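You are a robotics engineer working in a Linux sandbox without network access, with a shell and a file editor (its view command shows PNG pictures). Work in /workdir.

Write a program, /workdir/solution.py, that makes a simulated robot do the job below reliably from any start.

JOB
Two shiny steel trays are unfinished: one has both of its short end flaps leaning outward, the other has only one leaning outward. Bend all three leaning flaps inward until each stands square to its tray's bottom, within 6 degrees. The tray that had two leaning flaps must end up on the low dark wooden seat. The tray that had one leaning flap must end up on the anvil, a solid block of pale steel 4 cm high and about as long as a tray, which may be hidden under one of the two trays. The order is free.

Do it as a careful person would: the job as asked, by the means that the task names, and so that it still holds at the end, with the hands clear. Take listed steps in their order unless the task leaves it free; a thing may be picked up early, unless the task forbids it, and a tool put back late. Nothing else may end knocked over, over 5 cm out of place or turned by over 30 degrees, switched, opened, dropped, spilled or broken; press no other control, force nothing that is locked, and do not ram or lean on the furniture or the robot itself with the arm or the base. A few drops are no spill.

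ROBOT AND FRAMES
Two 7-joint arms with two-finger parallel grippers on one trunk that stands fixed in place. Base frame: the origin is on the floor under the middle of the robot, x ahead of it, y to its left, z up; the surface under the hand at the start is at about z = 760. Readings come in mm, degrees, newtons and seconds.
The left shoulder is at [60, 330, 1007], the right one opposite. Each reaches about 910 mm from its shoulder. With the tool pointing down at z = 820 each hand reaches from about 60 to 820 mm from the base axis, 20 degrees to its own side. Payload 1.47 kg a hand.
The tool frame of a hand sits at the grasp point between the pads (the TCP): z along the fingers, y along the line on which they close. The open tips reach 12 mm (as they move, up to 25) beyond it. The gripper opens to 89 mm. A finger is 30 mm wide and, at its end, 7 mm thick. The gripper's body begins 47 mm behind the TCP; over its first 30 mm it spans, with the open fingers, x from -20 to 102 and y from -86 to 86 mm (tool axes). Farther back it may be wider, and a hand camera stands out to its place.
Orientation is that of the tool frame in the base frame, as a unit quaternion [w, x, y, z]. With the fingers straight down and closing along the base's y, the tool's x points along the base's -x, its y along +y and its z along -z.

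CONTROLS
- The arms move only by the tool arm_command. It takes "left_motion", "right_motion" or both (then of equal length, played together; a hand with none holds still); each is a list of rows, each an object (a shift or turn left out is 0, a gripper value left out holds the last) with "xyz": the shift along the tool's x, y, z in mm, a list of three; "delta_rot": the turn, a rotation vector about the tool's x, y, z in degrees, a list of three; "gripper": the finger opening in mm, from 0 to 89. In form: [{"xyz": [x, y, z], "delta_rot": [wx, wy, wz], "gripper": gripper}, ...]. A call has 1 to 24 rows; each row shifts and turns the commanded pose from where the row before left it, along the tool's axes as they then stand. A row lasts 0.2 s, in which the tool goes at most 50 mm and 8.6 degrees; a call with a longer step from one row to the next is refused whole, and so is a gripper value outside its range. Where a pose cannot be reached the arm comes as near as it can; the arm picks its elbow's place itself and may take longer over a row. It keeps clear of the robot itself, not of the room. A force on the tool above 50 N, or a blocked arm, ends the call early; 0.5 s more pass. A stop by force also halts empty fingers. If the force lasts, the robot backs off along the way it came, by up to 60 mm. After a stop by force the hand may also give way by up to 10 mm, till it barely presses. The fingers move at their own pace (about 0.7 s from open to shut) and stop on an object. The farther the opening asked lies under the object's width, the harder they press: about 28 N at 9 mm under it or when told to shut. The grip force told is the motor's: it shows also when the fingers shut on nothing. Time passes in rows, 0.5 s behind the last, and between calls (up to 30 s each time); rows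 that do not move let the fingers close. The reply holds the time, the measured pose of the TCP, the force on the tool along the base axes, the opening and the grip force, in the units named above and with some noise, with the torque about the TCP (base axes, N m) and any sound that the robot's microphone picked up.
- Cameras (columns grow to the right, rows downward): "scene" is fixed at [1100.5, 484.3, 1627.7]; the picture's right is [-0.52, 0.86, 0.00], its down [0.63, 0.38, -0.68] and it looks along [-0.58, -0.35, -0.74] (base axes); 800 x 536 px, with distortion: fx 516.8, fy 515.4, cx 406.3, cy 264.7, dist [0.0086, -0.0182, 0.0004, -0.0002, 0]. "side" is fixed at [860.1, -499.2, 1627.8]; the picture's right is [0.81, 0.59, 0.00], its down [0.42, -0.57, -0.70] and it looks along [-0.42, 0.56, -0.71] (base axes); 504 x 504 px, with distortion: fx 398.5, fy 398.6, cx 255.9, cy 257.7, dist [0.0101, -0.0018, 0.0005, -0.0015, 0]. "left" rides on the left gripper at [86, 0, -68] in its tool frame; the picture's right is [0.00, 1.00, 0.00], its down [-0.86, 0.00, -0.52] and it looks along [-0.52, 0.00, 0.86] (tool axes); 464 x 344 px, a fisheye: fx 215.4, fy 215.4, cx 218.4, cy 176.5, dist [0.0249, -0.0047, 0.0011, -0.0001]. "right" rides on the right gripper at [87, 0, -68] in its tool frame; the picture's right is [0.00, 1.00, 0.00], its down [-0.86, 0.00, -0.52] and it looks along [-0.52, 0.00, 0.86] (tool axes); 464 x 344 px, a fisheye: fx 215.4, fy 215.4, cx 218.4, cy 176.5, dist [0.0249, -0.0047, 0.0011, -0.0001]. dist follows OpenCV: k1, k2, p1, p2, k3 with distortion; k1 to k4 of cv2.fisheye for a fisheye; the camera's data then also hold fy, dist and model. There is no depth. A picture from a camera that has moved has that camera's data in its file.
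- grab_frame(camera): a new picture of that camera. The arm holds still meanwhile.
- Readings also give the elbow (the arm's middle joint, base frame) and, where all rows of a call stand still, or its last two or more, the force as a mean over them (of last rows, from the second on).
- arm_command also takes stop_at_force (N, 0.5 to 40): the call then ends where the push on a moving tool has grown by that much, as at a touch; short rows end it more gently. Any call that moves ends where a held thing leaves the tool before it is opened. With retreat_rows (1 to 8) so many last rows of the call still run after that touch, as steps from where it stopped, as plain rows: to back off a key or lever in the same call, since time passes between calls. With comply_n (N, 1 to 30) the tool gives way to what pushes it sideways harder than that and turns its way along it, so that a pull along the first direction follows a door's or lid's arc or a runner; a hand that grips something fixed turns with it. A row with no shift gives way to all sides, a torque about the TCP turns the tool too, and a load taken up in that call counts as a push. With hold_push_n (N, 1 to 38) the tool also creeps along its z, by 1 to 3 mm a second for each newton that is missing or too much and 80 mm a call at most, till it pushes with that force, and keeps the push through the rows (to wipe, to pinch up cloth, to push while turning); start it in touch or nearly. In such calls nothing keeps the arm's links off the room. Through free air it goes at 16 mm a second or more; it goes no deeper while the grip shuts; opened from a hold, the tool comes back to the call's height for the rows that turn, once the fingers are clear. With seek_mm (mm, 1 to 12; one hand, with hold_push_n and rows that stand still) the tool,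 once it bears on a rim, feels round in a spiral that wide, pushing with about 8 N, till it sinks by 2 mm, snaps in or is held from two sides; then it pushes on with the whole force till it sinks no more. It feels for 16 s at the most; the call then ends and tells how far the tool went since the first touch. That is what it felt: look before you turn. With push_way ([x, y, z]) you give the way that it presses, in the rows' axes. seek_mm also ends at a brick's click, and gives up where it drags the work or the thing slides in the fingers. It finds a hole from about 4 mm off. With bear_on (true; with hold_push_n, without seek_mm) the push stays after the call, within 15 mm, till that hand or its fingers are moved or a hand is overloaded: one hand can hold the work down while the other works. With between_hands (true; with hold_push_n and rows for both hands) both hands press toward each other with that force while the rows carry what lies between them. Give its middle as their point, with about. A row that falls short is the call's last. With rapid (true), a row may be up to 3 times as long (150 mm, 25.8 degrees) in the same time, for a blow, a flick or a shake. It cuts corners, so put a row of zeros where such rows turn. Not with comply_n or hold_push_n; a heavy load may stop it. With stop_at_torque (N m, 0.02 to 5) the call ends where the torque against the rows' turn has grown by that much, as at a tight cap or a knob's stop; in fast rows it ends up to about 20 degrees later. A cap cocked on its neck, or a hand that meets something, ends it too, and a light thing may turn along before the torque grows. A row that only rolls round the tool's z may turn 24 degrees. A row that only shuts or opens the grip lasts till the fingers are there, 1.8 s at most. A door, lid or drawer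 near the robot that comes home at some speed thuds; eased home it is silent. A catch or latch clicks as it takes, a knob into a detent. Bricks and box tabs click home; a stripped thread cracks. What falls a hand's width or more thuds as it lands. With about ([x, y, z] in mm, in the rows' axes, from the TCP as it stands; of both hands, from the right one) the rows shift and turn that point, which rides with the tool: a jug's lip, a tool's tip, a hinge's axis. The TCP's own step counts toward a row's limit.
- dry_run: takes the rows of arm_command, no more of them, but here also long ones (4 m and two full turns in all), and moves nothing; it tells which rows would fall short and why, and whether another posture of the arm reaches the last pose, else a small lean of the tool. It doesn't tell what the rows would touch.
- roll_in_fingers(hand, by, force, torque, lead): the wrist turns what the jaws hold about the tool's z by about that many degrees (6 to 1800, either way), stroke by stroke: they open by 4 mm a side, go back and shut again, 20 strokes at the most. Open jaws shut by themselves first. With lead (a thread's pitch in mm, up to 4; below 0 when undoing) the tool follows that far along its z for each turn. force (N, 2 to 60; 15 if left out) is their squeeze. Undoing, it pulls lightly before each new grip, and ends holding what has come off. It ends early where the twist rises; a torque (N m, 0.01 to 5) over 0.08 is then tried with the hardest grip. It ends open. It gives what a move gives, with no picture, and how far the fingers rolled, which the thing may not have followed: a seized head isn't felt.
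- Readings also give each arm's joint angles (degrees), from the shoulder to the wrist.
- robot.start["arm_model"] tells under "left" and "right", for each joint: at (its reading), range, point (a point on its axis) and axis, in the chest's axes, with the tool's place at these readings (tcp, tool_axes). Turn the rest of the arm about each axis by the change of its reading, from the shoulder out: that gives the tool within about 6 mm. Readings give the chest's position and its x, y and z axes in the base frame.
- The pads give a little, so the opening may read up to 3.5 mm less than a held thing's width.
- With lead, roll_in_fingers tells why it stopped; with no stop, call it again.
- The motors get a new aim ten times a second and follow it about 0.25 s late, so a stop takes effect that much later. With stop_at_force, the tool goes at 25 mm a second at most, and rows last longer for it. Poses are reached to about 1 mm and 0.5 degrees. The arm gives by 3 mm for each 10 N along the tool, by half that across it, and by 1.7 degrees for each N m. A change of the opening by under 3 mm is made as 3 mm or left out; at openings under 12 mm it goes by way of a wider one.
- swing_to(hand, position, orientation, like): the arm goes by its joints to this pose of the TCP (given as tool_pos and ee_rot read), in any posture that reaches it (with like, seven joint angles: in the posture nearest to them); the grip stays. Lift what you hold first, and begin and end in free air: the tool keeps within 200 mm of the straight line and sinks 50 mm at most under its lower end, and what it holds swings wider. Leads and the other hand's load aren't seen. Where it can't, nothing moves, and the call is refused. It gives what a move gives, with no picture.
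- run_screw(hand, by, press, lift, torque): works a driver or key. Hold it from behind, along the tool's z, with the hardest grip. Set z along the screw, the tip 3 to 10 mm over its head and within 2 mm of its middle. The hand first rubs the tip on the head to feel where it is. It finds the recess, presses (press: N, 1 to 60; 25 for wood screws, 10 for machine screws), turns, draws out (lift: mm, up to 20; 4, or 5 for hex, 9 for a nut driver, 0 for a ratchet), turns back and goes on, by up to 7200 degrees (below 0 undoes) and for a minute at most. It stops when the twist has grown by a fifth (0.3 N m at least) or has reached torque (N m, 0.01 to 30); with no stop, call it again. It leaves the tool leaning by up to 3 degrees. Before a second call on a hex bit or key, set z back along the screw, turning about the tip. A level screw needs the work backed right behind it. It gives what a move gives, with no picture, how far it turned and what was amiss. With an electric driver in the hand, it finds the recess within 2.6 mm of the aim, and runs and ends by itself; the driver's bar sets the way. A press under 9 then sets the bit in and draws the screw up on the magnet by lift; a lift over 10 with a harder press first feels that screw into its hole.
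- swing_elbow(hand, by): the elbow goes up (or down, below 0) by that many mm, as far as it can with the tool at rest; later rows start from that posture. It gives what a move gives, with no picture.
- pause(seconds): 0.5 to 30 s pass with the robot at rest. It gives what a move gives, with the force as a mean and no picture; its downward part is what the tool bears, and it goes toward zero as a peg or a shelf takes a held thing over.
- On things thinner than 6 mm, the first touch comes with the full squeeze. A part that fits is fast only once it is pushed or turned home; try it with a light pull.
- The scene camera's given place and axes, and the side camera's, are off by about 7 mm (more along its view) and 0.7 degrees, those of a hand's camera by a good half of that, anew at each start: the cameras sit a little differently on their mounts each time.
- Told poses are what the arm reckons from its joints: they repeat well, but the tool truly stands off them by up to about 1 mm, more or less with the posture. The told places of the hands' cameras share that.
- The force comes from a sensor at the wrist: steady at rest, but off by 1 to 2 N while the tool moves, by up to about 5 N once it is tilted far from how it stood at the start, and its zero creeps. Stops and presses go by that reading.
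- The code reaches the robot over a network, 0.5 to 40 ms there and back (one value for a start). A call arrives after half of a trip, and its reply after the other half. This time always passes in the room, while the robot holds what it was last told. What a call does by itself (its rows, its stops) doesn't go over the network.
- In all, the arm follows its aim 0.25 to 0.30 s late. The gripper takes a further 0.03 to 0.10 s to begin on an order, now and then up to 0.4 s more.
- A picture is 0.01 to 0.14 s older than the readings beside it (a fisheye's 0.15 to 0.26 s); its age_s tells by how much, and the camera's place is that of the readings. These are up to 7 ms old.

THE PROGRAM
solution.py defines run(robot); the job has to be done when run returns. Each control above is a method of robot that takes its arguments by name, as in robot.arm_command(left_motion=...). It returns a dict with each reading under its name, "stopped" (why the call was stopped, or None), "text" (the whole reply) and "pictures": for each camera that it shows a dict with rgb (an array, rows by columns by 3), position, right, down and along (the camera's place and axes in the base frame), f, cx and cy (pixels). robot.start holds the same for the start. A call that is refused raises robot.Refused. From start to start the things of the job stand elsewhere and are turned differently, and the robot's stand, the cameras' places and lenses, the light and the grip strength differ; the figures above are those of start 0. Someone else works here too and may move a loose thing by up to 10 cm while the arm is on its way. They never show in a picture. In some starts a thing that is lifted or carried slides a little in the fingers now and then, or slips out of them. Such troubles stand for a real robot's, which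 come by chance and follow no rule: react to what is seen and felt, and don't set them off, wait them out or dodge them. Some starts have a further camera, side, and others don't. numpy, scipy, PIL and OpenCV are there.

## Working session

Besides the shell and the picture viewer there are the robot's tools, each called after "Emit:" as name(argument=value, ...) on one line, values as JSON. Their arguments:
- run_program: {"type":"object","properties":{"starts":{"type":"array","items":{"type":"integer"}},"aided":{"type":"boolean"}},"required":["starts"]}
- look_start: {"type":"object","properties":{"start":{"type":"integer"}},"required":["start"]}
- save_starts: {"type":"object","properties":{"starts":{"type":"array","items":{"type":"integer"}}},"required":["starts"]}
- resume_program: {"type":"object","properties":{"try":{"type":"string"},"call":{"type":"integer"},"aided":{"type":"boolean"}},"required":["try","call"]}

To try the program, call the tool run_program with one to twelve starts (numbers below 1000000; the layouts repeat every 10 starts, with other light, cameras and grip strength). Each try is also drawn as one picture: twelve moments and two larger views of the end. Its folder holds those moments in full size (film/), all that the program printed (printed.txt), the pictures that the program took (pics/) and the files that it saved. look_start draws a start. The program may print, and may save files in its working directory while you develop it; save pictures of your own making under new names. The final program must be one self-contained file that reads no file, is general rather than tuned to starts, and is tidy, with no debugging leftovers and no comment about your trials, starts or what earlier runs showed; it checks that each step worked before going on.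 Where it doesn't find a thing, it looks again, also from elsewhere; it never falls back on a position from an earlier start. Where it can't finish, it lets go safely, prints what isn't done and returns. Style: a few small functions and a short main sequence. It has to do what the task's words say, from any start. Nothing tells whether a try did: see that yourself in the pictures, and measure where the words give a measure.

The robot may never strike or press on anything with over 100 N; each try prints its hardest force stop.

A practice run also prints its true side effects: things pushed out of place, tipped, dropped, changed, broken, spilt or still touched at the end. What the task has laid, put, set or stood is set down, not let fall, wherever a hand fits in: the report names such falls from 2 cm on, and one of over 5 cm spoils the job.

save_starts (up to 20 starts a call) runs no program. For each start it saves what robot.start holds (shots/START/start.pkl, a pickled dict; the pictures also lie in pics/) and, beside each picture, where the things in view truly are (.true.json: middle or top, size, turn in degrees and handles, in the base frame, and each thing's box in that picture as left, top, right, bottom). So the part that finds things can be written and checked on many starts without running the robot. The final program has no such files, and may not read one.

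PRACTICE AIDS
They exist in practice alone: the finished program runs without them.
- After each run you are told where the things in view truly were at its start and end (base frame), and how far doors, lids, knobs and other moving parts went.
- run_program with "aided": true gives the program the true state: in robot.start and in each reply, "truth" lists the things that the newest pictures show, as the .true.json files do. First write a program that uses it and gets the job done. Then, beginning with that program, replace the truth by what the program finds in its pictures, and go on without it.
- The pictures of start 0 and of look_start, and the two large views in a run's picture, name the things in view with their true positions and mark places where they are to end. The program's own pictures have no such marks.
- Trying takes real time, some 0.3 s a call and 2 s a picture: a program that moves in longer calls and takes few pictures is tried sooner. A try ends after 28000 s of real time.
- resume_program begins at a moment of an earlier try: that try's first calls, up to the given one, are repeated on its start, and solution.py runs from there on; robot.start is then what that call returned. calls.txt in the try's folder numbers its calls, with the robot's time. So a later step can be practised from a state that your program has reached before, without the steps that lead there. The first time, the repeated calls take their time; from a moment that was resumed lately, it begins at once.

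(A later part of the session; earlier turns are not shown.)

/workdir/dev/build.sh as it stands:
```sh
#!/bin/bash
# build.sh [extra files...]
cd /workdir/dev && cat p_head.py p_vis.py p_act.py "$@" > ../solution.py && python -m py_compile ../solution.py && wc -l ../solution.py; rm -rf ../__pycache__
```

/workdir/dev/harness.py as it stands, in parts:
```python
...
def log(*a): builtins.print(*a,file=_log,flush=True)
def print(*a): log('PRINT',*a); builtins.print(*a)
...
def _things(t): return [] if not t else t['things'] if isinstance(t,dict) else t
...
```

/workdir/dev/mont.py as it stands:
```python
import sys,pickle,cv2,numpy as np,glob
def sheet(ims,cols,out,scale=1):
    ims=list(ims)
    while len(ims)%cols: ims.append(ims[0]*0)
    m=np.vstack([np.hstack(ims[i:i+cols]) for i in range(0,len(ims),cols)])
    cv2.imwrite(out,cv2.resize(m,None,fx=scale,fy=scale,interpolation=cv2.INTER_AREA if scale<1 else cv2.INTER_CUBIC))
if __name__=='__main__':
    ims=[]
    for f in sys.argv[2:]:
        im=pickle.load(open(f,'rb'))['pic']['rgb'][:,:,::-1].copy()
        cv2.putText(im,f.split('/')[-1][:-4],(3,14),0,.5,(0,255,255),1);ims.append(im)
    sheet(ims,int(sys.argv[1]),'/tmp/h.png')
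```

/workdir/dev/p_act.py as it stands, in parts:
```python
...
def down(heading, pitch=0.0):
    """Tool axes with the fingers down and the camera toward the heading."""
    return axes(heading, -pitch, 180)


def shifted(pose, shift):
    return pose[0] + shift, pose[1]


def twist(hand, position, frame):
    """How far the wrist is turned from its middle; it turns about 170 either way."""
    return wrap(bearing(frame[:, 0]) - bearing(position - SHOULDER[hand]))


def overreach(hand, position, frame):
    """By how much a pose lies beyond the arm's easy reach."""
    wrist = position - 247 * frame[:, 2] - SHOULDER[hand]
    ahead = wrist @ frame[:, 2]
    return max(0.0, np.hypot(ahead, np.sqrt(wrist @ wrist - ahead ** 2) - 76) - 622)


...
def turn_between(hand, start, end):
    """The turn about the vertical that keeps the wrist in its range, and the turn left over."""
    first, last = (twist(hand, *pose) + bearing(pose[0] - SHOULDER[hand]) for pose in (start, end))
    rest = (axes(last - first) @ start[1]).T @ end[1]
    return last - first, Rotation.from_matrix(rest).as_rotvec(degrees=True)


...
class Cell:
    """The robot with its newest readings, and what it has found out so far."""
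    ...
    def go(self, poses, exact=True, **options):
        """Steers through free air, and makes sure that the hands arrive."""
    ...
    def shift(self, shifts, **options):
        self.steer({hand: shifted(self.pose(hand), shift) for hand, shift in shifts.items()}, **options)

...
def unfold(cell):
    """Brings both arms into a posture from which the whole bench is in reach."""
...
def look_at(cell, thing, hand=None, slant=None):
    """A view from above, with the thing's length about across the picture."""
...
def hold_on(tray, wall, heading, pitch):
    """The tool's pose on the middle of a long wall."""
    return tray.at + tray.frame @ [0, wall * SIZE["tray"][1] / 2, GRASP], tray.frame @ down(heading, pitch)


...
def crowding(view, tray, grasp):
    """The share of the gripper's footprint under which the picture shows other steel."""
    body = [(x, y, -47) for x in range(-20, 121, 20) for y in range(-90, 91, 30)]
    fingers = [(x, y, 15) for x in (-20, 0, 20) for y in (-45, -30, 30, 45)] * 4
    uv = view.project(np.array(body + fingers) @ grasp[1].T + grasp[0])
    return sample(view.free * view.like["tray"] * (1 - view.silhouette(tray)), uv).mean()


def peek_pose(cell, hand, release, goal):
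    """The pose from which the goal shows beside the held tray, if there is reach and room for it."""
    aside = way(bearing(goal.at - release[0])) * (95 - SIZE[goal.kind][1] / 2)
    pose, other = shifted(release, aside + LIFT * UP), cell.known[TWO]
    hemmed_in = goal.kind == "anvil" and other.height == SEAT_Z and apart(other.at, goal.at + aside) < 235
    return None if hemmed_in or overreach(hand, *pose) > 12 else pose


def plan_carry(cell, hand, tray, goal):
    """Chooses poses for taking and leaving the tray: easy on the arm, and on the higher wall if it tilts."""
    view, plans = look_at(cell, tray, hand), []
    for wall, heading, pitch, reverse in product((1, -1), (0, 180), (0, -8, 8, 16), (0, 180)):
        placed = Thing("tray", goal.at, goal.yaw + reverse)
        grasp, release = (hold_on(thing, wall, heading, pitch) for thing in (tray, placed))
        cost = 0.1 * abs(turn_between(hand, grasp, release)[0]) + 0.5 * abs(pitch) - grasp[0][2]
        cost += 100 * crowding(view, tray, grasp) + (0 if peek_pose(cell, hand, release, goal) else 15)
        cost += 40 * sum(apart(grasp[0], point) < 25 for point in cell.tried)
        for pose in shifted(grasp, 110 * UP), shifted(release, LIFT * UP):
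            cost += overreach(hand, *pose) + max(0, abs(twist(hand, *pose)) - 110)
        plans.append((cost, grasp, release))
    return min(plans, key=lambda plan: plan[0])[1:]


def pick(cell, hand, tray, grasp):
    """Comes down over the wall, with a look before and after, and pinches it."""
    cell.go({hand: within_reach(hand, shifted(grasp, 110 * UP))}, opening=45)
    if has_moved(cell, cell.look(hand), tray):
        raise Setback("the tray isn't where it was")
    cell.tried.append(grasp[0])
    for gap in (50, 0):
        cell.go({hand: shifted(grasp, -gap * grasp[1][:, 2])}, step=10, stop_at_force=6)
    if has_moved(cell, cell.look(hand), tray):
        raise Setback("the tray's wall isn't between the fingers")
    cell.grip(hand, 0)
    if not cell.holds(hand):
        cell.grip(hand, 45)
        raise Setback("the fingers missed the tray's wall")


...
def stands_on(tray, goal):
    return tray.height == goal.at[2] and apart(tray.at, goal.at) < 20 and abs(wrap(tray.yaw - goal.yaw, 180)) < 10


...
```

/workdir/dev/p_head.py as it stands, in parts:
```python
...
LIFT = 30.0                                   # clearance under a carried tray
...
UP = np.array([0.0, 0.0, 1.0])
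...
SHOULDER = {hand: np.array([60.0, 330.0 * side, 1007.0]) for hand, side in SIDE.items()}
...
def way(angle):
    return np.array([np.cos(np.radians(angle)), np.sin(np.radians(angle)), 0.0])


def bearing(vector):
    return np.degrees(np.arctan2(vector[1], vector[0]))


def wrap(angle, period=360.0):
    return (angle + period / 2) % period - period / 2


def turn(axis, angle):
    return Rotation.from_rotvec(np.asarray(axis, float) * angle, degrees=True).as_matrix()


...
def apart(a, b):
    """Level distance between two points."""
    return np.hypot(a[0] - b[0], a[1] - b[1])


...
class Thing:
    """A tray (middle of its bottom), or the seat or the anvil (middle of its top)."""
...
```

Emit:
run_program(starts=[42,45,47,48,49], aided=true)

```text
start 42: the program ran to its end; ended at 414 s after 252 calls; force stops 0; side effects: none; picture: runs/012_start42/film.png
truly, at the start (base frame, mm): end flap middle [540.0, 49.0, 821.0], turned to 62.0 degrees (shut 0.0, open 90.0); end flap middle [540.0, 251.0, 821.0], turned to 62.0 degrees (shut 0.0, open 90.0); half-closed steel tray middle [540.0, 150.0, 800.0], turned -90.0 degrees; low wooden seat middle [775.0, 303.0, 789.0], turned -20.0 degrees; unclosed steel tray middle [519.0, -95.0, 760.0], turned 179.0 degrees; anvil block top [540.0, 150.0, 800.0], turned -90.0 degrees; end flap middle [418.0, -94.0, 781.0], turned to 62.0 degrees (shut 0.0, open 90.0); long flap middle [485.0, 150.0, 824.0], turned to 90.0 degrees (shut 0.0, open 90.0); long flap middle [520.0, -40.0, 784.0], turned to 90.0 degrees (shut 0.0, open 90.0); long flap middle [518.0, -150.0, 784.0], turned to 90.0 degrees (shut 0.0, open 90.0); small steel tray middle [690.0, -275.0, 917.0], turned -168.0 degrees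; long flap middle [595.0, 150.0, 824.0], turned to 90.0 degrees (shut 0.0, open 90.0); end flap middle [609.0, -96.0, 784.0], turned to 90.0 degrees (shut 0.0, open 90.0); steel anvil block middle [540.0, 150.0, 780.0], turned -90.0 degrees; small steel tray middle [719.0, -344.0, 927.0], turned -150.0 degrees; small steel tray middle [658.0, -277.0, 811.0], turned -97.0 degrees
truly, at the end (base frame, mm): end flap middle [860.0, 274.0, 842.0], turned to 89.6 degrees (shut 0.0, open 90.0); end flap middle [690.0, 333.0, 842.0], turned to 89.9 degrees (shut 0.0, open 90.0); half-closed steel tray middle [775.0, 303.0, 818.0], turned -19.0 degrees; low wooden seat middle [775.0, 303.0, 789.0], turned -20.0 degrees; unclosed steel tray middle [541.0, 150.0, 800.0], turned 90.0 degrees; anvil block top [540.0, 150.0, 800.0], turned -90.0 degrees; end flap middle [541.0, 241.0, 824.0], turned to 89.3 degrees (shut 0.0, open 90.0); small steel tray middle [719.0, -344.0, 927.0], turned -150.0 degrees; small steel tray middle [690.0, -275.0, 917.0], turned -168.0 degrees; long flap middle [486.0, 150.0, 824.0], turned to 90.0 degrees (shut 0.0, open 90.0); small steel tray middle [658.0, -277.0, 811.0], turned -97.0 degrees; steel tray middle [703.0, -305.0, 864.0], turned -113.0 degrees; long flap middle [596.0, 150.0, 824.0], turned to 90.0 degrees (shut 0.0, open 90.0); steel anvil block middle [540.0, 150.0, 780.0], turned -90.0 degrees
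truly, parts that move: end flap turns from 0 (shut) to 90 (open) degrees: 62 at the start, 62 to 90 on the way, 90 at the end; end flap turns from 0 (shut) to 90 (open) degrees: 62 at the start, 62 to 62 on the way, 62 at the end; end flap turns from 0 (shut) to 90 (open) degrees: 62 at the start, 62 to 62 on the way, 62 at the end; long flap turns from 0 (shut) to 90 (open) degrees: 90 at the start, 90 to 90 on the way, 90 at the end; long flap turns from 0 (shut) to 90 (open) degrees: 90 at the start, 90 to 90 on the way, 90 at the end; long flap turns from 0 (shut) to 90 (open) degrees: 90 at the start, 90 to 90 on the way, 90 at the end; long flap turns from 0 (shut) to 90 (open) degrees: 90 at the start, 90 to 90 on the way, 90 at the end; end flap turns from 0 (shut) to 90 (open) degrees: 90 at the start, 90 to 90 on the way, 90 at the end
Setback: the tray isn't where it was.
Setback: the seat isn't where it was.
Setback: the tray isn't where it was.
Setback: the anvil isn't where it was.
Done: the tray with two leaning flaps is square and stands on the seat.
Done: the tray with one leaning flap is square and stands on the anvil.

start 45: the program ran to its end; ended at 402 s after 251 calls; force stops 0; side effects: none; picture: runs/012_start45/film.png
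truly, at the start (base frame, mm): end flap middle [440.0, -1.0, 821.0], turned to 62.0 degrees (shut 0.0, open 90.0); end flap middle [440.0, 201.0, 821.0], turned to 62.0 degrees (shut 0.0, open 90.0); half-closed steel tray middle [440.0, 100.0, 800.0], turned -90.0 degrees; low wooden seat middle [670.0, 200.0, 789.0], turned -90.0 degrees; unclosed steel tray middle [385.0, -107.0, 760.0], turned 90.0 degrees; anvil block top [440.0, 100.0, 800.0], turned -90.0 degrees; end flap middle [385.0, -6.0, 781.0], turned to 62.0 degrees (shut 0.0, open 90.0); long flap middle [440.0, -107.0, 784.0], turned to 90.0 degrees (shut 0.0, open 90.0); small steel tray middle [590.0, -325.0, 917.0], turned -168.0 degrees; end flap middle [385.0, -197.0, 784.0], turned to 90.0 degrees (shut 0.0, open 90.0); long flap middle [330.0, -107.0, 784.0], turned to 90.0 degrees (shut 0.0, open 90.0); long flap middle [385.0, 100.0, 824.0], turned to 90.0 degrees (shut 0.0, open 90.0); long flap middle [495.0, 100.0, 824.0], turned to 90.0 degrees (shut 0.0, open 90.0); small steel tray middle [558.0, -327.0, 811.0], turned -97.0 degrees; steel tray middle [696.0, -210.0, 870.0], turned 163.0 degrees; small steel tray middle [582.0, -254.0, 781.0], turned -101.0 degrees
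truly, at the end (base frame, mm): end flap middle [671.0, 109.0, 842.0], turned to 90.0 degrees (shut 0.0, open 90.0); end flap middle [668.0, 290.0, 842.0], turned to 89.7 degrees (shut 0.0, open 90.0); half-closed steel tray middle [670.0, 199.0, 818.0], turned -89.0 degrees; low wooden seat middle [670.0, 200.0, 789.0], turned -90.0 degrees; unclosed steel tray middle [441.0, 101.0, 800.0], turned 91.0 degrees; anvil block top [440.0, 100.0, 800.0], turned -90.0 degrees; end flap middle [439.0, 191.0, 824.0], turned to 89.5 degrees (shut 0.0, open 90.0); small steel tray middle [619.0, -394.0, 927.0], turned -150.0 degrees; small steel tray middle [590.0, -325.0, 917.0], turned -168.0 degrees; steel tray middle [603.0, -355.0, 864.0], turned -113.0 degrees; small steel tray middle [558.0, -327.0, 811.0], turned -97.0 degrees; red basin middle [468.0, 703.0, 834.0], turned -81.0 degrees; old orange basin middle [468.0, 703.0, 823.0], turned -90.0 degrees; large steel tray middle [701.0, -459.0, 858.0], turned 67.0 degrees; long flap middle [615.0, 199.0, 842.0], turned to 90.0 degrees (shut 0.0, open 90.0); small steel tray middle [582.0, -254.0, 781.0], turned -101.0 degrees
truly, parts that move: end flap turns from 0 (shut) to 90 (open) degrees: 62 at the start, 62 to 62 on the way, 62 at the end; end flap turns from 0 (shut) to 90 (open) degrees: 62 at the start, 62 to 62 on the way, 62 at the end; end flap turns from 0 (shut) to 90 (open) degrees: 62 at the start, 62 to 62 on the way, 62 at the end; long flap turns from 0 (shut) to 90 (open) degrees: 90 at the start, 90 to 90 on the way, 90 at the end; end flap turns from 0 (shut) to 90 (open) degrees: 90 at the start, 90 to 90 on the way, 90 at the end; long flap turns from 0 (shut) to 90 (open) degrees: 90 at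 the start, 90 to 90 on the way, 90 at the end; long flap turns from 0 (shut) to 90 (open) degrees: 90 at the start, 90 to 90 on the way, 90 at the end; long flap turns from 0 (shut) to 90 (open) degrees: 90 at the start, 90 to 90 on the way, 90 at the end
Setback: the tray isn't where it was.
Setback: the seat isn't where it was.
Setback: the tray isn't where it was.
Setback: the anvil isn't where it was.
Done: the tray with two leaning flaps is square and stands on the seat.
Done: the tray with one leaning flap is square and stands on the anvil.

start 47: the program ran to its end; ended at 443 s after 262 calls; force stops 0; side effects: none; picture: runs/012_start47/film.png
truly, at the start (base frame, mm): end flap middle [540.0, -1.0, 821.0], turned to 62.0 degrees (shut 0.0, open 90.0); end flap middle [540.0, 201.0, 821.0], turned to 62.0 degrees (shut 0.0, open 90.0); half-closed steel tray middle [540.0, 100.0, 800.0], turned -90.0 degrees; low wooden seat middle [808.0, 293.0, 789.0], turned -133.0 degrees; unclosed steel tray middle [493.0, -101.0, 760.0], turned -84.0 degrees; anvil block top [540.0, 100.0, 800.0], turned -90.0 degrees; end flap middle [504.0, -202.0, 781.0], turned to 62.0 degrees (shut 0.0, open 90.0); long flap middle [438.0, -107.0, 784.0], turned to 90.0 degrees (shut 0.0, open 90.0); long flap middle [485.0, 100.0, 824.0], turned to 90.0 degrees (shut 0.0, open 90.0); end flap middle [484.0, -12.0, 784.0], turned to 90.0 degrees (shut 0.0, open 90.0); long flap middle [548.0, -95.0, 784.0], turned to 90.0 degrees (shut 0.0, open 90.0); long flap middle [595.0, 100.0, 824.0], turned to 90.0 degrees (shut 0.0, open 90.0); steel anvil block middle [540.0, 100.0, 780.0], turned -90.0 degrees; small steel tray middle [690.0, -325.0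, 917.0], turned -168.0 degrees; small steel tray middle [658.0, -327.0, 811.0], turned -97.0 degrees
truly, at the end (base frame, mm): end flap middle [870.0, 355.0, 842.0], turned to 89.0 degrees (shut 0.0, open 90.0); end flap middle [747.0, 223.0, 842.0], turned to 89.7 degrees (shut 0.0, open 90.0); half-closed steel tray middle [808.0, 289.0, 818.0], turned 47.0 degrees; low wooden seat middle [808.0, 293.0, 789.0], turned -133.0 degrees; unclosed steel tray middle [543.0, 96.0, 800.0], turned -90.0 degrees; anvil block top [540.0, 100.0, 800.0], turned -90.0 degrees; end flap middle [542.0, 6.0, 824.0], turned to 89.8 degrees (shut 0.0, open 90.0); small steel tray middle [690.0, -325.0, 917.0], turned -168.0 degrees; small steel tray middle [719.0, -394.0, 927.0], turned -150.0 degrees; end flap middle [543.0, 186.0, 824.0], turned to 90.4 degrees (shut 0.0, open 90.0); small steel tray middle [658.0, -327.0, 811.0], turned -97.0 degrees; steel tray middle [703.0, -355.0, 864.0], turned -113.0 degrees; red basin middle [568.0, 703.0, 834.0], turned -81.0 degrees; old orange basin middle [568.0, 703.0, 823.0], turned -90.0 degrees; long flap middle [488.0, 97.0, 824.0], turned to 90.0 degrees (shut 0.0, open 90.0)
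truly, parts that move: end flap turns from 0 (shut) to 90 (open) degrees: 62 at the start, 62 to 62 on the way, 62 at the end; end flap turns from 0 (shut) to 90 (open) degrees: 62 at the start, 62 to 62 on the way, 62 at the end; end flap turns from 0 (shut) to 90 (open) degrees: 62 at the start, 62 to 62 on the way, 62 at the end; long flap turns from 0 (shut) to 90 (open) degrees: 90 at the start, 90 to 90 on the way, 90 at the end; long flap turns from 0 (shut) to 90 (open) degrees: 90 at the start, 90 to 90 on the way, 90 at the end; end flap turns from 0 (shut) to 90 (open) degrees: 90 at the start, 90 to 90 on the way, 90 at the end; long flap turns from 0 (shut) to 90 (open) degrees: 90 at the start, 90 to 90 on the way, 90 at the end; long flap turns from 0 (shut) to 90 (open) degrees: 90 at the start, 90 to 90 on the way, 90 at the end
Setback: the tray isn't where it was.
Setback: the seat isn't where it was.
Setback: the tray isn't where it was.
Setback: the anvil isn't where it was.
Done: the tray with two leaning flaps is square and stands on the seat.
Done: the tray with one leaning flap is square and stands on the anvil.

start 48: the program ran to its end; ended at 427 s after 249 calls; force stops 0; side effects: none; picture: runs/012_start48/film.png
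truly, at the start (base frame, mm): end flap middle [490.0, -1.0, 821.0], turned to 62.0 degrees (shut 0.0, open 90.0); end flap middle [490.0, 201.0, 821.0], turned to 62.0 degrees (shut 0.0, open 90.0); half-closed steel tray middle [490.0, 100.0, 800.0], turned -90.0 degrees; low wooden seat middle [819.0, 301.0, 789.0], turned -94.0 degrees; unclosed steel tray middle [502.0, -124.0, 760.0], turned 87.0 degrees; anvil block top [490.0, 100.0, 800.0], turned -90.0 degrees; end flap middle [507.0, -23.0, 781.0], turned to 62.0 degrees (shut 0.0, open 90.0); long flap middle [435.0, 100.0, 824.0], turned to 90.0 degrees (shut 0.0, open 90.0); long flap middle [447.0, -121.0, 784.0], turned to 90.0 degrees (shut 0.0, open 90.0); end flap middle [497.0, -214.0, 784.0], turned to 90.0 degrees (shut 0.0, open 90.0); long flap middle [545.0, 100.0, 824.0], turned to 90.0 degrees (shut 0.0, open 90.0); long flap middle [557.0, -127.0, 784.0], turned to 90.0 degrees (shut 0.0, open 90.0); steel anvil block middle [490.0, 100.0, 780.0], turned -90.0 degrees; small steel tray middle [640.0, -325.0, 917.0], turned -168.0 degrees; small steel tray middle [608.0, -327.0, 811.0], turned -97.0 degrees; small steel tray middle [669.0, -394.0, 927.0], turned -150.0 degrees
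truly, at the end (base frame, mm): end flap middle [826.0, 389.0, 842.0], turned to 90.1 degrees (shut 0.0, open 90.0); end flap middle [812.0, 209.0, 842.0], turned to 89.2 degrees (shut 0.0, open 90.0); half-closed steel tray middle [819.0, 299.0, 818.0], turned 86.0 degrees; low wooden seat middle [819.0, 301.0, 789.0], turned -94.0 degrees; unclosed steel tray middle [492.0, 99.0, 800.0], turned 90.0 degrees; anvil block top [490.0, 100.0, 800.0], turned -90.0 degrees; end flap middle [492.0, 189.0, 824.0], turned to 89.1 degrees (shut 0.0, open 90.0); small steel tray middle [640.0, -325.0, 917.0], turned -168.0 degrees; small steel tray middle [669.0, -394.0, 927.0], turned -150.0 degrees; small steel tray middle [608.0, -327.0, 811.0], turned -97.0 degrees; steel tray middle [653.0, -355.0, 864.0], turned -113.0 degrees; red basin middle [518.0, 703.0, 834.0], turned -81.0 degrees; old orange basin middle [518.0, 703.0, 823.0], turned -90.0 degrees; long flap middle [437.0, 99.0, 824.0], turned to 90.0 degrees (shut 0.0, open 90.0); small steel tray middle [632.0, -254.0, 781.0], turned -101.0 degrees; large steel tray middle [751.0, -459.0, 858.0], turned 67.0 degrees
truly, parts that move: end flap turns from 0 (shut) to 90 (open) degrees: 62 at the start, 62 to 90.1 on the way, 90 at the end; end flap turns from 0 (shut) to 90 (open) degrees: 62 at the start, 62 to 89.2 on the way, 89.2 at the end; end flap turns from 0 (shut) to 90 (open) degrees: 62 at the start, 62 to 62 on the way, 62 at the end; long flap turns from 0 (shut) to 90 (open) degrees: 90 at the start, 90 to 90 on the way, 90 at the end; long flap turns from 0 (shut) to 90 (open) degrees: 90 at the start, 90 to 90 on the way, 90 at the end; end flap turns from 0 (shut) to 90 (open) degrees: 90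 at the start, 90 to 90 on the way, 90 at the end; long flap turns from 0 (shut) to 90 (open) degrees: 90 at the start, 90 to 90 on the way, 90 at the end; long flap turns from 0 (shut) to 90 (open) degrees: 90 at the start, 90 to 90 on the way, 90 at the end
Setback: the tray isn't where it was.
Setback: the seat isn't where it was.
Setback: the tray isn't where it was.
Setback: the anvil isn't where it was.
Done: the tray with two leaning flaps is square and stands on the seat.
Done: the tray with one leaning flap is square and stands on the anvil.

start 49: the program ran to its end; ended at 429 s after 252 calls; force stops 0; side effects: none; picture: runs/012_start49/film.png
truly, at the start (base frame, mm): end flap middle [490.0, -51.0, 821.0], turned to 62.0 degrees (shut 0.0, open 90.0); end flap middle [490.0, 151.0, 821.0], turned to 62.0 degrees (shut 0.0, open 90.0); half-closed steel tray middle [490.0, 50.0, 800.0], turned -90.0 degrees; low wooden seat middle [715.0, 224.0, 789.0], turned 72.0 degrees; unclosed steel tray middle [398.0, -163.0, 760.0], turned 37.0 degrees; anvil block top [490.0, 50.0, 800.0], turned -90.0 degrees; end flap middle [478.0, -102.0, 781.0], turned to 62.0 degrees (shut 0.0, open 90.0); long flap middle [435.0, 50.0, 824.0], turned to 90.0 degrees (shut 0.0, open 90.0); long flap middle [365.0, -119.0, 784.0], turned to 90.0 degrees (shut 0.0, open 90.0); end flap middle [327.0, -218.0, 784.0], turned to 90.0 degrees (shut 0.0, open 90.0); long flap middle [431.0, -207.0, 784.0], turned to 90.0 degrees (shut 0.0, open 90.0); long flap middle [545.0, 50.0, 824.0], turned to 90.0 degrees (shut 0.0, open 90.0); steel anvil block middle [490.0, 50.0, 780.0], turned -90.0 degrees; small steel tray middle [640.0, -375.0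, 917.0], turned -168.0 degrees; small steel tray middle [608.0, -377.0, 811.0], turned -97.0 degrees
truly, at the end (base frame, mm): end flap middle [741.0, 307.0, 842.0], turned to 89.8 degrees (shut 0.0, open 90.0); end flap middle [687.0, 135.0, 842.0], turned to 89.7 degrees (shut 0.0, open 90.0); half-closed steel tray middle [714.0, 221.0, 818.0], turned 72.0 degrees; low wooden seat middle [715.0, 224.0, 789.0], turned 72.0 degrees; unclosed steel tray middle [490.0, 48.0, 800.0], turned 91.0 degrees; anvil block top [490.0, 50.0, 800.0], turned -90.0 degrees; end flap middle [489.0, 138.0, 824.0], turned to 89.7 degrees (shut 0.0, open 90.0); small steel tray middle [640.0, -375.0, 917.0], turned -168.0 degrees; small steel tray middle [669.0, -444.0, 927.0], turned -150.0 degrees; small steel tray middle [608.0, -377.0, 811.0], turned -97.0 degrees; steel tray middle [653.0, -405.0, 864.0], turned -113.0 degrees; red basin middle [518.0, 653.0, 834.0], turned -81.0 degrees; old orange basin middle [518.0, 653.0, 823.0], turned -90.0 degrees; long flap middle [662.0, 237.0, 842.0], turned to 90.0 degrees (shut 0.0, open 90.0); small steel tray middle [632.0, -304.0, 781.0], turned -101.0 degrees; large steel tray middle [751.0, -509.0, 858.0], turned 67.0 degrees
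truly, parts that move: end flap turns from 0 (shut) to 90 (open) degrees: 62 at the start, 62 to 62 on the way, 62 at the end; end flap turns from 0 (shut) to 90 (open) degrees: 62 at the start, 62 to 62 on the way, 62 at the end; end flap turns from 0 (shut) to 90 (open) degrees: 62 at the start, 62 to 62 on the way, 62 at the end; long flap turns from 0 (shut) to 90 (open) degrees: 90 at the start, 90 to 90 on the way, 90 at the end; long flap turns from 0 (shut) to 90 (open) degrees: 90 at the start, 90 to 90 on the way, 90 at the end; end flap turns from 0 (shut) to 90 (open) degrees: 90 at the start, 90 to 90 on the way, 90 at the end; long flap turns from 0 (shut) to 90 (open) degrees: 90 at the start, 90 to 90 on the way, 90 at the end; long flap turns from 0 (shut) to 90 (open) degrees: 90 at the start, 90 to 90 on the way, 90 at the end
Setback: the tray isn't where it was.
Setback: the seat isn't where it was.
Setback: the tray isn't where it was.
Setback: the anvil isn't where it was.
Done: the tray with two leaning flaps is square and stands on the seat.
Done: the tray with one leaning flap is square and stands on the anvil.
```

```bash
cd /workdir/dev; cat > t13.py <<'E'
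from data import *
exec(open('p_act.py').read())
def best(seat,pitches,skews,near):
    b=1e9
    for wall,heading,pitch,rev in product((1,-1),(0,180),pitches,skews):
        at=seat.at+near*way(bearing(SHOULDER['left']-seat.at))
        r=hold_on(Thing('tray',at,seat.yaw+rev),wall,heading,pitch)
        if abs(twist('left',*r))<135:b=min(b,overreach('left',*shifted(r,30*UP)))
    return b
for name,a in dict(now=((0,8,16),(0,),0),p24=((0,8,16,24),(0,),0),skew30=((0,8,16,24),(0,30,-30),0),skew45=((0,8,16,24),(0,45,-45),0),near=((0,8,16,24),(0,),20),both=((0,8,16,24),(0,45,-45),20)).items():
    print(name.ljust(8),[max([d for d in range(700,900,5) if best(Thing('seat',SHOULDER['left']*[1,1,0]+[d,0,818],y),*a)<=18]) for y in range(0,91,15)])
E
python t13.py
```

```text
now      [770, 785, 790, 790, 785, 775, 760]
p24      [800, 815, 820, 815, 800, 780, 760]
skew30   [820, 815, 820, 815, 820, 815, 800]
skew45   [815, 820, 820, 815, 815, 820, 815]
near     [820, 835, 840, 835, 820, 800, 780]
both     [835, 840, 840, 835, 835, 840, 835]
```

```bash
cd /workdir/dev; python - <<'E'
def sub(path, old, new):
    s=open(path).read(); assert s.count(old)==1,(old,s.count(old)); open(path,'w').write(s.replace(old,new))
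s=open('p_act.py').read()
i,j=s.index('def plan_carry('),s.index('def pick(')
s=s[:i]+'''def strain(hand, pose):
    """How hard a pose is on the arm's reach and on its wrist."""
    return overreach(hand, *pose) ** 2 / 15 + max(0, abs(twist(hand, *pose)) - 110)


def plan_carry(cell, hand, tray, goal):
    """Chooses the poses for taking and for leaving the tray; it is left askew only for want of reach."""
    view, plans = look_at(cell, tray, hand), []
    for wall, heading, pitch in product((1, -1), (0, 180), (0, -8, 8, 16, 24)):
        grasp = hold_on(tray, wall, heading, pitch)
        taking = strain(hand, shifted(grasp, 60 * UP)) + 100 * crowding(view, tray, grasp) + 0.5 * abs(pitch)
        taking += 40 * sum(apart(grasp[0], point) < 25 for point in cell.tried)
        taking -= grasp[0][2]                 # a tilted tray is taken by its higher wall
        for reverse, skew in product((0, 180), (0, -30, 30)):
            release = hold_on(Thing("tray", goal.at, goal.yaw + reverse + skew), wall, heading, pitch)
            leaving = strain(hand, shifted(release, LIFT * UP)) + 0.1 * abs(turn_between(hand, grasp, release)[0])
            leaving += 1.5 * abs(skew) + (0 if peek_pose(cell, hand, release, goal) else 15)
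            plans.append((taking + leaving, grasp, release))
    return min(plans, key=lambda plan: plan[0])[1:]


'''+s[j:]
open('p_act.py','w').write(s)
sub('p_act.py',''' < 20 and abs(wrap(tray.yaw - goal.yaw, 180)) < 10
''',''' < 20
''')
E
cat > x_far.py <<'E'


# ---- dev only: pushes the seat farther away before the job begins
_run=run
def run(robot):
    c=Cell(robot);unfold(c)
    S=[a for a in _things(robot.grab_frame(camera='scene').get('truth')) if 'seat' in a['name']][0]
    p=np.array(S['centre']);az=bearing(p-SHOULDER['left'])
    u,d=max([(way(S['yaw']+a),d) for a,d in((0,135),(90,66),(180,135),(270,66))],key=lambda x:x[0]@way(az))
    far=(800-apart(p,SHOULDER['left']))/(u@way(az))
    R=turn(way(bearing(u)-90),30)@down(bearing(u));q=np.array([*(p-u*(d+45))[:2],828])
    c.go({'left':(q+130*UP,R)},opening=20,exact=False);c.go({'left':(q,R)},step=10,stop_at_force=8)
    c.shift({'left':u*(far+22)},step=5);c.shift({'left':-u*30+UP*60});c.shift({'left':-u*80+UP*100})
    log([(a['name'],a.get('centre'),a['yaw']) for a in _things(robot.grab_frame(camera='scene').get('truth')) if 'seat' in a['name']])
    robot.start=c.readings
    _run(robot)
E
./build.sh harness.py x_far.py
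```

```text
846 ../solution.py
```

Emit:
run_program(starts=[58,57,56], aided=true)

```text
start 58: the program ran to its end; ended at 293 s after 168 calls; force stops 0; side effects: none; picture: runs/013_start58/film.png
truly, at the start (base frame, mm): end flap middle [490.0, -1.0, 821.0], turned to 62.0 degrees (shut 0.0, open 90.0); end flap middle [490.0, 201.0, 821.0], turned to 62.0 degrees (shut 0.0, open 90.0); half-closed steel tray middle [490.0, 100.0, 800.0], turned -90.0 degrees; low wooden seat middle [819.0, 301.0, 789.0], turned -94.0 degrees; unclosed steel tray middle [502.0, -124.0, 760.0], turned 87.0 degrees; anvil block top [490.0, 100.0, 800.0], turned -90.0 degrees; end flap middle [507.0, -23.0, 781.0], turned to 62.0 degrees (shut 0.0, open 90.0); long flap middle [447.0, -121.0, 784.0], turned to 90.0 degrees (shut 0.0, open 90.0); end flap middle [497.0, -214.0, 784.0], turned to 90.0 degrees (shut 0.0, open 90.0); long flap middle [435.0, 100.0, 824.0], turned to 90.0 degrees (shut 0.0, open 90.0); long flap middle [557.0, -127.0, 784.0], turned to 90.0 degrees (shut 0.0, open 90.0); small steel tray middle [640.0, -325.0, 917.0], turned -168.0 degrees; long flap middle [545.0, 100.0, 824.0], turned to 90.0 degrees (shut 0.0, open 90.0); small steel tray middle [608.0, -327.0, 811.0], turned -97.0 degrees; steel anvil block middle [490.0, 100.0, 780.0], turned -90.0 degrees; small steel tray middle [632.0, -254.0, 781.0], turned -101.0 degrees
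truly, at the end (base frame, mm): end flap middle [813.0, 225.0, 842.0], turned to 89.9 degrees (shut 0.0, open 90.0); end flap middle [914.0, 374.0, 842.0], turned to 90.4 degrees (shut 0.0, open 90.0); half-closed steel tray middle [863.0, 299.0, 818.0], turned -124.0 degrees; low wooden seat middle [863.0, 298.0, 789.0], turned -94.0 degrees; unclosed steel tray middle [490.0, 105.0, 800.0], turned 90.0 degrees; anvil block top [490.0, 100.0, 800.0], turned -90.0 degrees; end flap middle [491.0, 195.0, 824.0], turned to 89.5 degrees (shut 0.0, open 90.0); small steel tray middle [640.0, -325.0, 917.0], turned -168.0 degrees; small steel tray middle [669.0, -394.0, 927.0], turned -150.0 degrees; small steel tray middle [608.0, -327.0, 811.0], turned -97.0 degrees; steel tray middle [653.0, -355.0, 864.0], turned -113.0 degrees; red basin middle [518.0, 703.0, 834.0], turned -81.0 degrees; old orange basin middle [518.0, 703.0, 823.0], turned -90.0 degrees; long flap middle [435.0, 105.0, 824.0], turned to 90.0 degrees (shut 0.0, open 90.0); small steel tray middle [632.0, -254.0, 781.0], turned -101.0 degrees; large steel tray middle [751.0, -459.0, 858.0], turned 67.0 degrees
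truly, parts that move: end flap turns from 0 (shut) to 90 (open) degrees: 62 at the start, 62 to 62 on the way, 62 at the end; end flap turns from 0 (shut) to 90 (open) degrees: 62 at the start, 62 to 62 on the way, 62 at the end; end flap turns from 0 (shut) to 90 (open) degrees: 62 at the start, 62 to 62 on the way, 62 at the end; long flap turns from 0 (shut) to 90 (open) degrees: 90 at the start, 90 to 90 on the way, 90 at the end; end flap turns from 0 (shut) to 90 (open) degrees: 90 at the start, 90 to 90 on the way, 90 at the end; long flap turns from 0 (shut) to 90 (open) degrees: 90 at the start, 90 to 90 on the way, 90 at the end; long flap turns from 0 (shut) to 90 (open) degrees: 90 at the start, 90 to 90 on the way, 90 at the end; long flap turns from 0 (shut) to 90 (open) degrees: 90 at the start, 90 to 90 on the way, 90 at the end
Done: the tray with two leaning flaps is square and stands on the seat.
Done: the tray with one leaning flap is square and stands on the anvil.

start 57: the program ran to its end; ended at 300 s after 171 calls; force stops 0; side effects: seat was pushed out of place; picture: runs/013_start57/film.png
truly, at the start (base frame, mm): end flap middle [540.0, -1.0, 821.0], turned to 62.0 degrees (shut 0.0, open 90.0); end flap middle [540.0, 201.0, 821.0], turned to 62.0 degrees (shut 0.0, open 90.0); half-closed steel tray middle [540.0, 100.0, 800.0], turned -90.0 degrees; low wooden seat middle [808.0, 293.0, 789.0], turned -133.0 degrees; unclosed steel tray middle [493.0, -101.0, 760.0], turned -84.0 degrees; anvil block top [540.0, 100.0, 800.0], turned -90.0 degrees; end flap middle [504.0, -202.0, 781.0], turned to 62.0 degrees (shut 0.0, open 90.0); long flap middle [485.0, 100.0, 824.0], turned to 90.0 degrees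 (shut 0.0, open 90.0); long flap middle [595.0, 100.0, 824.0], turned to 90.0 degrees (shut 0.0, open 90.0); long flap middle [438.0, -107.0, 784.0], turned to 90.0 degrees (shut 0.0, open 90.0); steel anvil block middle [540.0, 100.0, 780.0], turned -90.0 degrees; long flap middle [548.0, -95.0, 784.0], turned to 90.0 degrees (shut 0.0, open 90.0); end flap middle [484.0, -12.0, 784.0], turned to 90.0 degrees (shut 0.0, open 90.0); small steel tray middle [690.0, -325.0, 917.0], turned -168.0 degrees; small steel tray middle [658.0, -327.0, 811.0], turned -97.0 degrees; small steel tray middle [719.0, -394.0, 927.0], turned -150.0 degrees
truly, at the end (base frame, mm): end flap middle [709.0, 149.0, 842.0], turned to 89.6 degrees (shut 0.0, open 90.0); end flap middle [864.0, 240.0, 842.0], turned to 89.9 degrees (shut 0.0, open 90.0); half-closed steel tray middle [787.0, 195.0, 818.0], turned -150.0 degrees; low wooden seat middle [787.0, 194.0, 789.0], turned -149.0 degrees; unclosed steel tray middle [542.0, 101.0, 800.0], turned -91.0 degrees; anvil block top [540.0, 100.0, 800.0], turned -90.0 degrees; end flap middle [541.0, 11.0, 824.0], turned to 89.8 degrees (shut 0.0, open 90.0); small steel tray middle [690.0, -325.0, 917.0], turned -168.0 degrees; small steel tray middle [719.0, -394.0, 927.0], turned -150.0 degrees; end flap middle [544.0, 190.0, 824.0], turned to 90.4 degrees (shut 0.0, open 90.0); small steel tray middle [658.0, -327.0, 811.0], turned -97.0 degrees; steel tray middle [703.0, -355.0, 864.0], turned -113.0 degrees; red basin middle [568.0, 703.0, 834.0], turned -81.0 degrees; long flap middle [487.0, 102.0, 824.0], turned to 90.0 degrees (shut 0.0, open 90.0); old orange basin middle [568.0, 703.0, 823.0], turned -90.0 degrees
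truly, parts that move: end flap turns from 0 (shut) to 90 (open) degrees: 62 at the start, 62 to 62 on the way, 62 at the end; end flap turns from 0 (shut) to 90 (open) degrees: 62 at the start, 62 to 62 on the way, 62 at the end; end flap turns from 0 (shut) to 90 (open) degrees: 62 at the start, 62 to 62 on the way, 62 at the end; long flap turns from 0 (shut) to 90 (open) degrees: 90 at the start, 90 to 90 on the way, 90 at the end; long flap turns from 0 (shut) to 90 (open) degrees: 90 at the start, 90 to 90 on the way, 90 at the end; long flap turns from 0 (shut) to 90 (open) degrees: 90 at the start, 90 to 90 on the way, 90 at the end; long flap turns from 0 (shut) to 90 (open) degrees: 90 at the start, 90 to 90 on the way, 90 at the end; end flap turns from 0 (shut) to 90 (open) degrees: 90 at the start, 90 to 90 on the way, 90 at the end
Done: the tray with two leaning flaps is square and stands on the seat.
Done: the tray with one leaning flap is square and stands on the anvil.

start 56: the program ran to its end; ended at 296 s after 167 calls; force stops 0; side effects: seat was pushed out of place; picture: runs/013_start56/film.png
truly, at the start (base frame, mm): end flap middle [490.0, 49.0, 821.0], turned to 62.0 degrees (shut 0.0, open 90.0); end flap middle [490.0, 251.0, 821.0], turned to 62.0 degrees (shut 0.0, open 90.0); half-closed steel tray middle [490.0, 150.0, 800.0], turned -90.0 degrees; low wooden seat middle [793.0, 310.0, 789.0], turned -10.0 degrees; unclosed steel tray middle [529.0, -38.0, 760.0], turned 5.0 degrees; anvil block top [490.0, 150.0, 800.0], turned -90.0 degrees; end flap middle [630.0, -28.0, 781.0], turned to 62.0 degrees (shut 0.0, open 90.0); small steel tray middle [640.0, -275.0, 917.0], turned -168.0 degrees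; end flap middle [439.0, -47.0, 784.0], turned to 90.0 degrees (shut 0.0, open 90.0); long flap middle [534.0, -93.0, 784.0], turned to 90.0 degrees (shut 0.0, open 90.0); long flap middle [435.0, 150.0, 824.0], turned to 90.0 degrees (shut 0.0, open 90.0); long flap middle [524.0, 17.0, 784.0], turned to 90.0 degrees (shut 0.0, open 90.0); long flap middle [545.0, 150.0, 824.0], turned to 90.0 degrees (shut 0.0, open 90.0); small steel tray middle [608.0, -277.0, 811.0], turned -97.0 degrees; small steel tray middle [669.0, -344.0, 927.0], turned -150.0 degrees; steel tray middle [653.0, -305.0, 864.0], turned -113.0 degrees
truly, at the end (base frame, mm): end flap middle [949.0, 282.0, 842.0], turned to 88.9 degrees (shut 0.0, open 90.0); end flap middle [772.0, 315.0, 842.0], turned to 89.7 degrees (shut 0.0, open 90.0); half-closed steel tray middle [860.0, 299.0, 818.0], turned -10.0 degrees; low wooden seat middle [861.0, 297.0, 789.0], turned -10.0 degrees; unclosed steel tray middle [489.0, 150.0, 800.0], turned -91.0 degrees; anvil block top [490.0, 150.0, 800.0], turned -90.0 degrees; end flap middle [487.0, 60.0, 824.0], turned to 89.8 degrees (shut 0.0, open 90.0); end flap middle [490.0, 240.0, 824.0], turned to 90.2 degrees (shut 0.0, open 90.0); small steel tray middle [669.0, -344.0, 927.0], turned -150.0 degrees; small steel tray middle [640.0, -275.0, 917.0], turned -168.0 degrees; steel tray middle [653.0, -305.0, 864.0], turned -113.0 degrees; small steel tray middle [608.0, -277.0, 811.0], turned -97.0 degrees; long flap middle [434.0, 151.0, 824.0], turned to 90.0 degrees (shut 0.0, open 90.0); long flap middle [544.0, 150.0, 824.0], turned to 90.0 degrees (shut 0.0, open 90.0); steel anvil block middle [490.0, 150.0, 780.0], turned -90.0 degrees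; red basin middle [518.0, 753.0, 834.0], turned -81.0 degrees
truly, parts that move: end flap turns from 0 (shut) to 90 (open) degrees: 62 at the start, 62 to 62 on the way, 62 at the end; end flap turns from 0 (shut) to 90 (open) degrees: 62 at the start, 62 to 90.2 on the way, 90.2 at the end; end flap turns from 0 (shut) to 90 (open) degrees: 62 at the start, 62 to 62 on the way, 62 at the end; end flap turns from 0 (shut) to 90 (open) degrees: 90 at the start, 90 to 90 on the way, 90 at the end; long flap turns from 0 (shut) to 90 (open) degrees: 90 at the start, 90 to 90 on the way, 90 at the end; long flap turns from 0 (shut) to 90 (open) degrees: 90 at the start, 90 to 90 on the way, 90 at the end; long flap turns from 0 (shut) to 90 (open) degrees: 90 at the start, 90 to 90 on the way, 90 at the end; long flap turns from 0 (shut) to 90 (open) degrees: 90 at the start, 90 to 90 on the way, 90 at the end
Done: the tray with two leaning flaps is square and stands on the seat.
Done: the tray with one leaning flap is square and stands on the anvil.
```

```bash
cd /workdir; for s in 58 57 56; do grep -E "low wooden|   plan|STOP|out of reach|confirm seat" runs/013_start$s/log.txt | cut -c1-210; echo; done
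```

```text
[('low wooden seat', [863.0, 298.0, 789.0], -94.0)]
      steer {'step': 8} miss 36.8 l [488.3, 216.3, 835.0] F [0.0, 0.2, 0.3] w 54.9 r [487.3, -15.2, 834.5] F [-0.1, 0.1, -0.1] w 54.9 STOP ['stopped in row 4 (left hand): the held thing left the tool; the comma
   plan left [436.3 101.1 830. ] 121 [815.9 330.4 848. ] 56 pitch 24.0 roll 0.0 over 13 peek False
      steer {'step': 4, 'stop_at_force': 5} miss 65.9 l [816.9, 330.5, 847.9] F [-0.2, 1.3, -0.2] w 0.8 STOP []
   plan right [ 445.  -122.1  790. ] 59 [434.1 101.  830. ] 41 pitch 0.0 roll 0.0 over 0 peek True
      steer {'step': 4, 'stop_at_force': 5} miss 47.5 r [434.5, 102.7, 829.5] F [-0.1, -0.2, 0.1] w 0.8 STOP []
      steer {'step': 8} miss 34.9 l [488.5, 223.4, 835.1] F [-0.4, 0.3, 0.0] w 54.9 r [487.0, -11.9, 833.9] F [0.0, 0.1, -0.1] w 54.9 STOP ['stopped in row 4 (right hand): the held thing left the tool; the comm

[('low wooden seat', [787.0, 194.0, 789.0], -149.0)]
   plan left [484.9  97.4 830. ] 118 [757.2 242.4 848. ] 38 pitch 8.0 roll 0.0 over 0 peek True
   confirm seat [ 0.3 -1.5 -0.9] 0.2 0.95 
      steer {'step': 4, 'stop_at_force': 5} miss 66.4 l [758.5, 243.1, 848.4] F [0.3, 0.5, -0.2] w 0.8 STOP []
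   plan right [546.2 -96.7 790. ] 70 [594.2 100.7 830. ] 51 pitch 0.0 roll 0.0 over 0 peek True
      steer {'step': 4, 'stop_at_force': 5} miss 49.1 r [595.3, 101.9, 831.1] F [-0.2, 0.3, 0.7] w 0.8 STOP []

[('low wooden seat', [861.0, 297.0, 789.0], -10.0)]
   plan left [433.9 151.5 830. ] -66 [849.4 243.9 848. ] -4 pitch 24.0 roll 0.0 over 6 peek True
   confirm seat [-0.5  1.5 -0. ] -0.2 1.0 
      steer {'step': 4, 'stop_at_force': 5} miss 66.1 l [850.0, 244.2, 848.1] F [-0.3, -0.4, -0.2] w 0.6 STOP []
   plan left [521.4  15.7 790. ] 40 [544.2 150.6 830. ] -70 pitch 0.0 roll 0.0 over 0 peek True
      steer {'step': 4, 'stop_at_force': 5} miss 48.1 l [544.4, 150.9, 830.1] F [-0.4, -0.1, -0.2] w 0.6 STOP []
```

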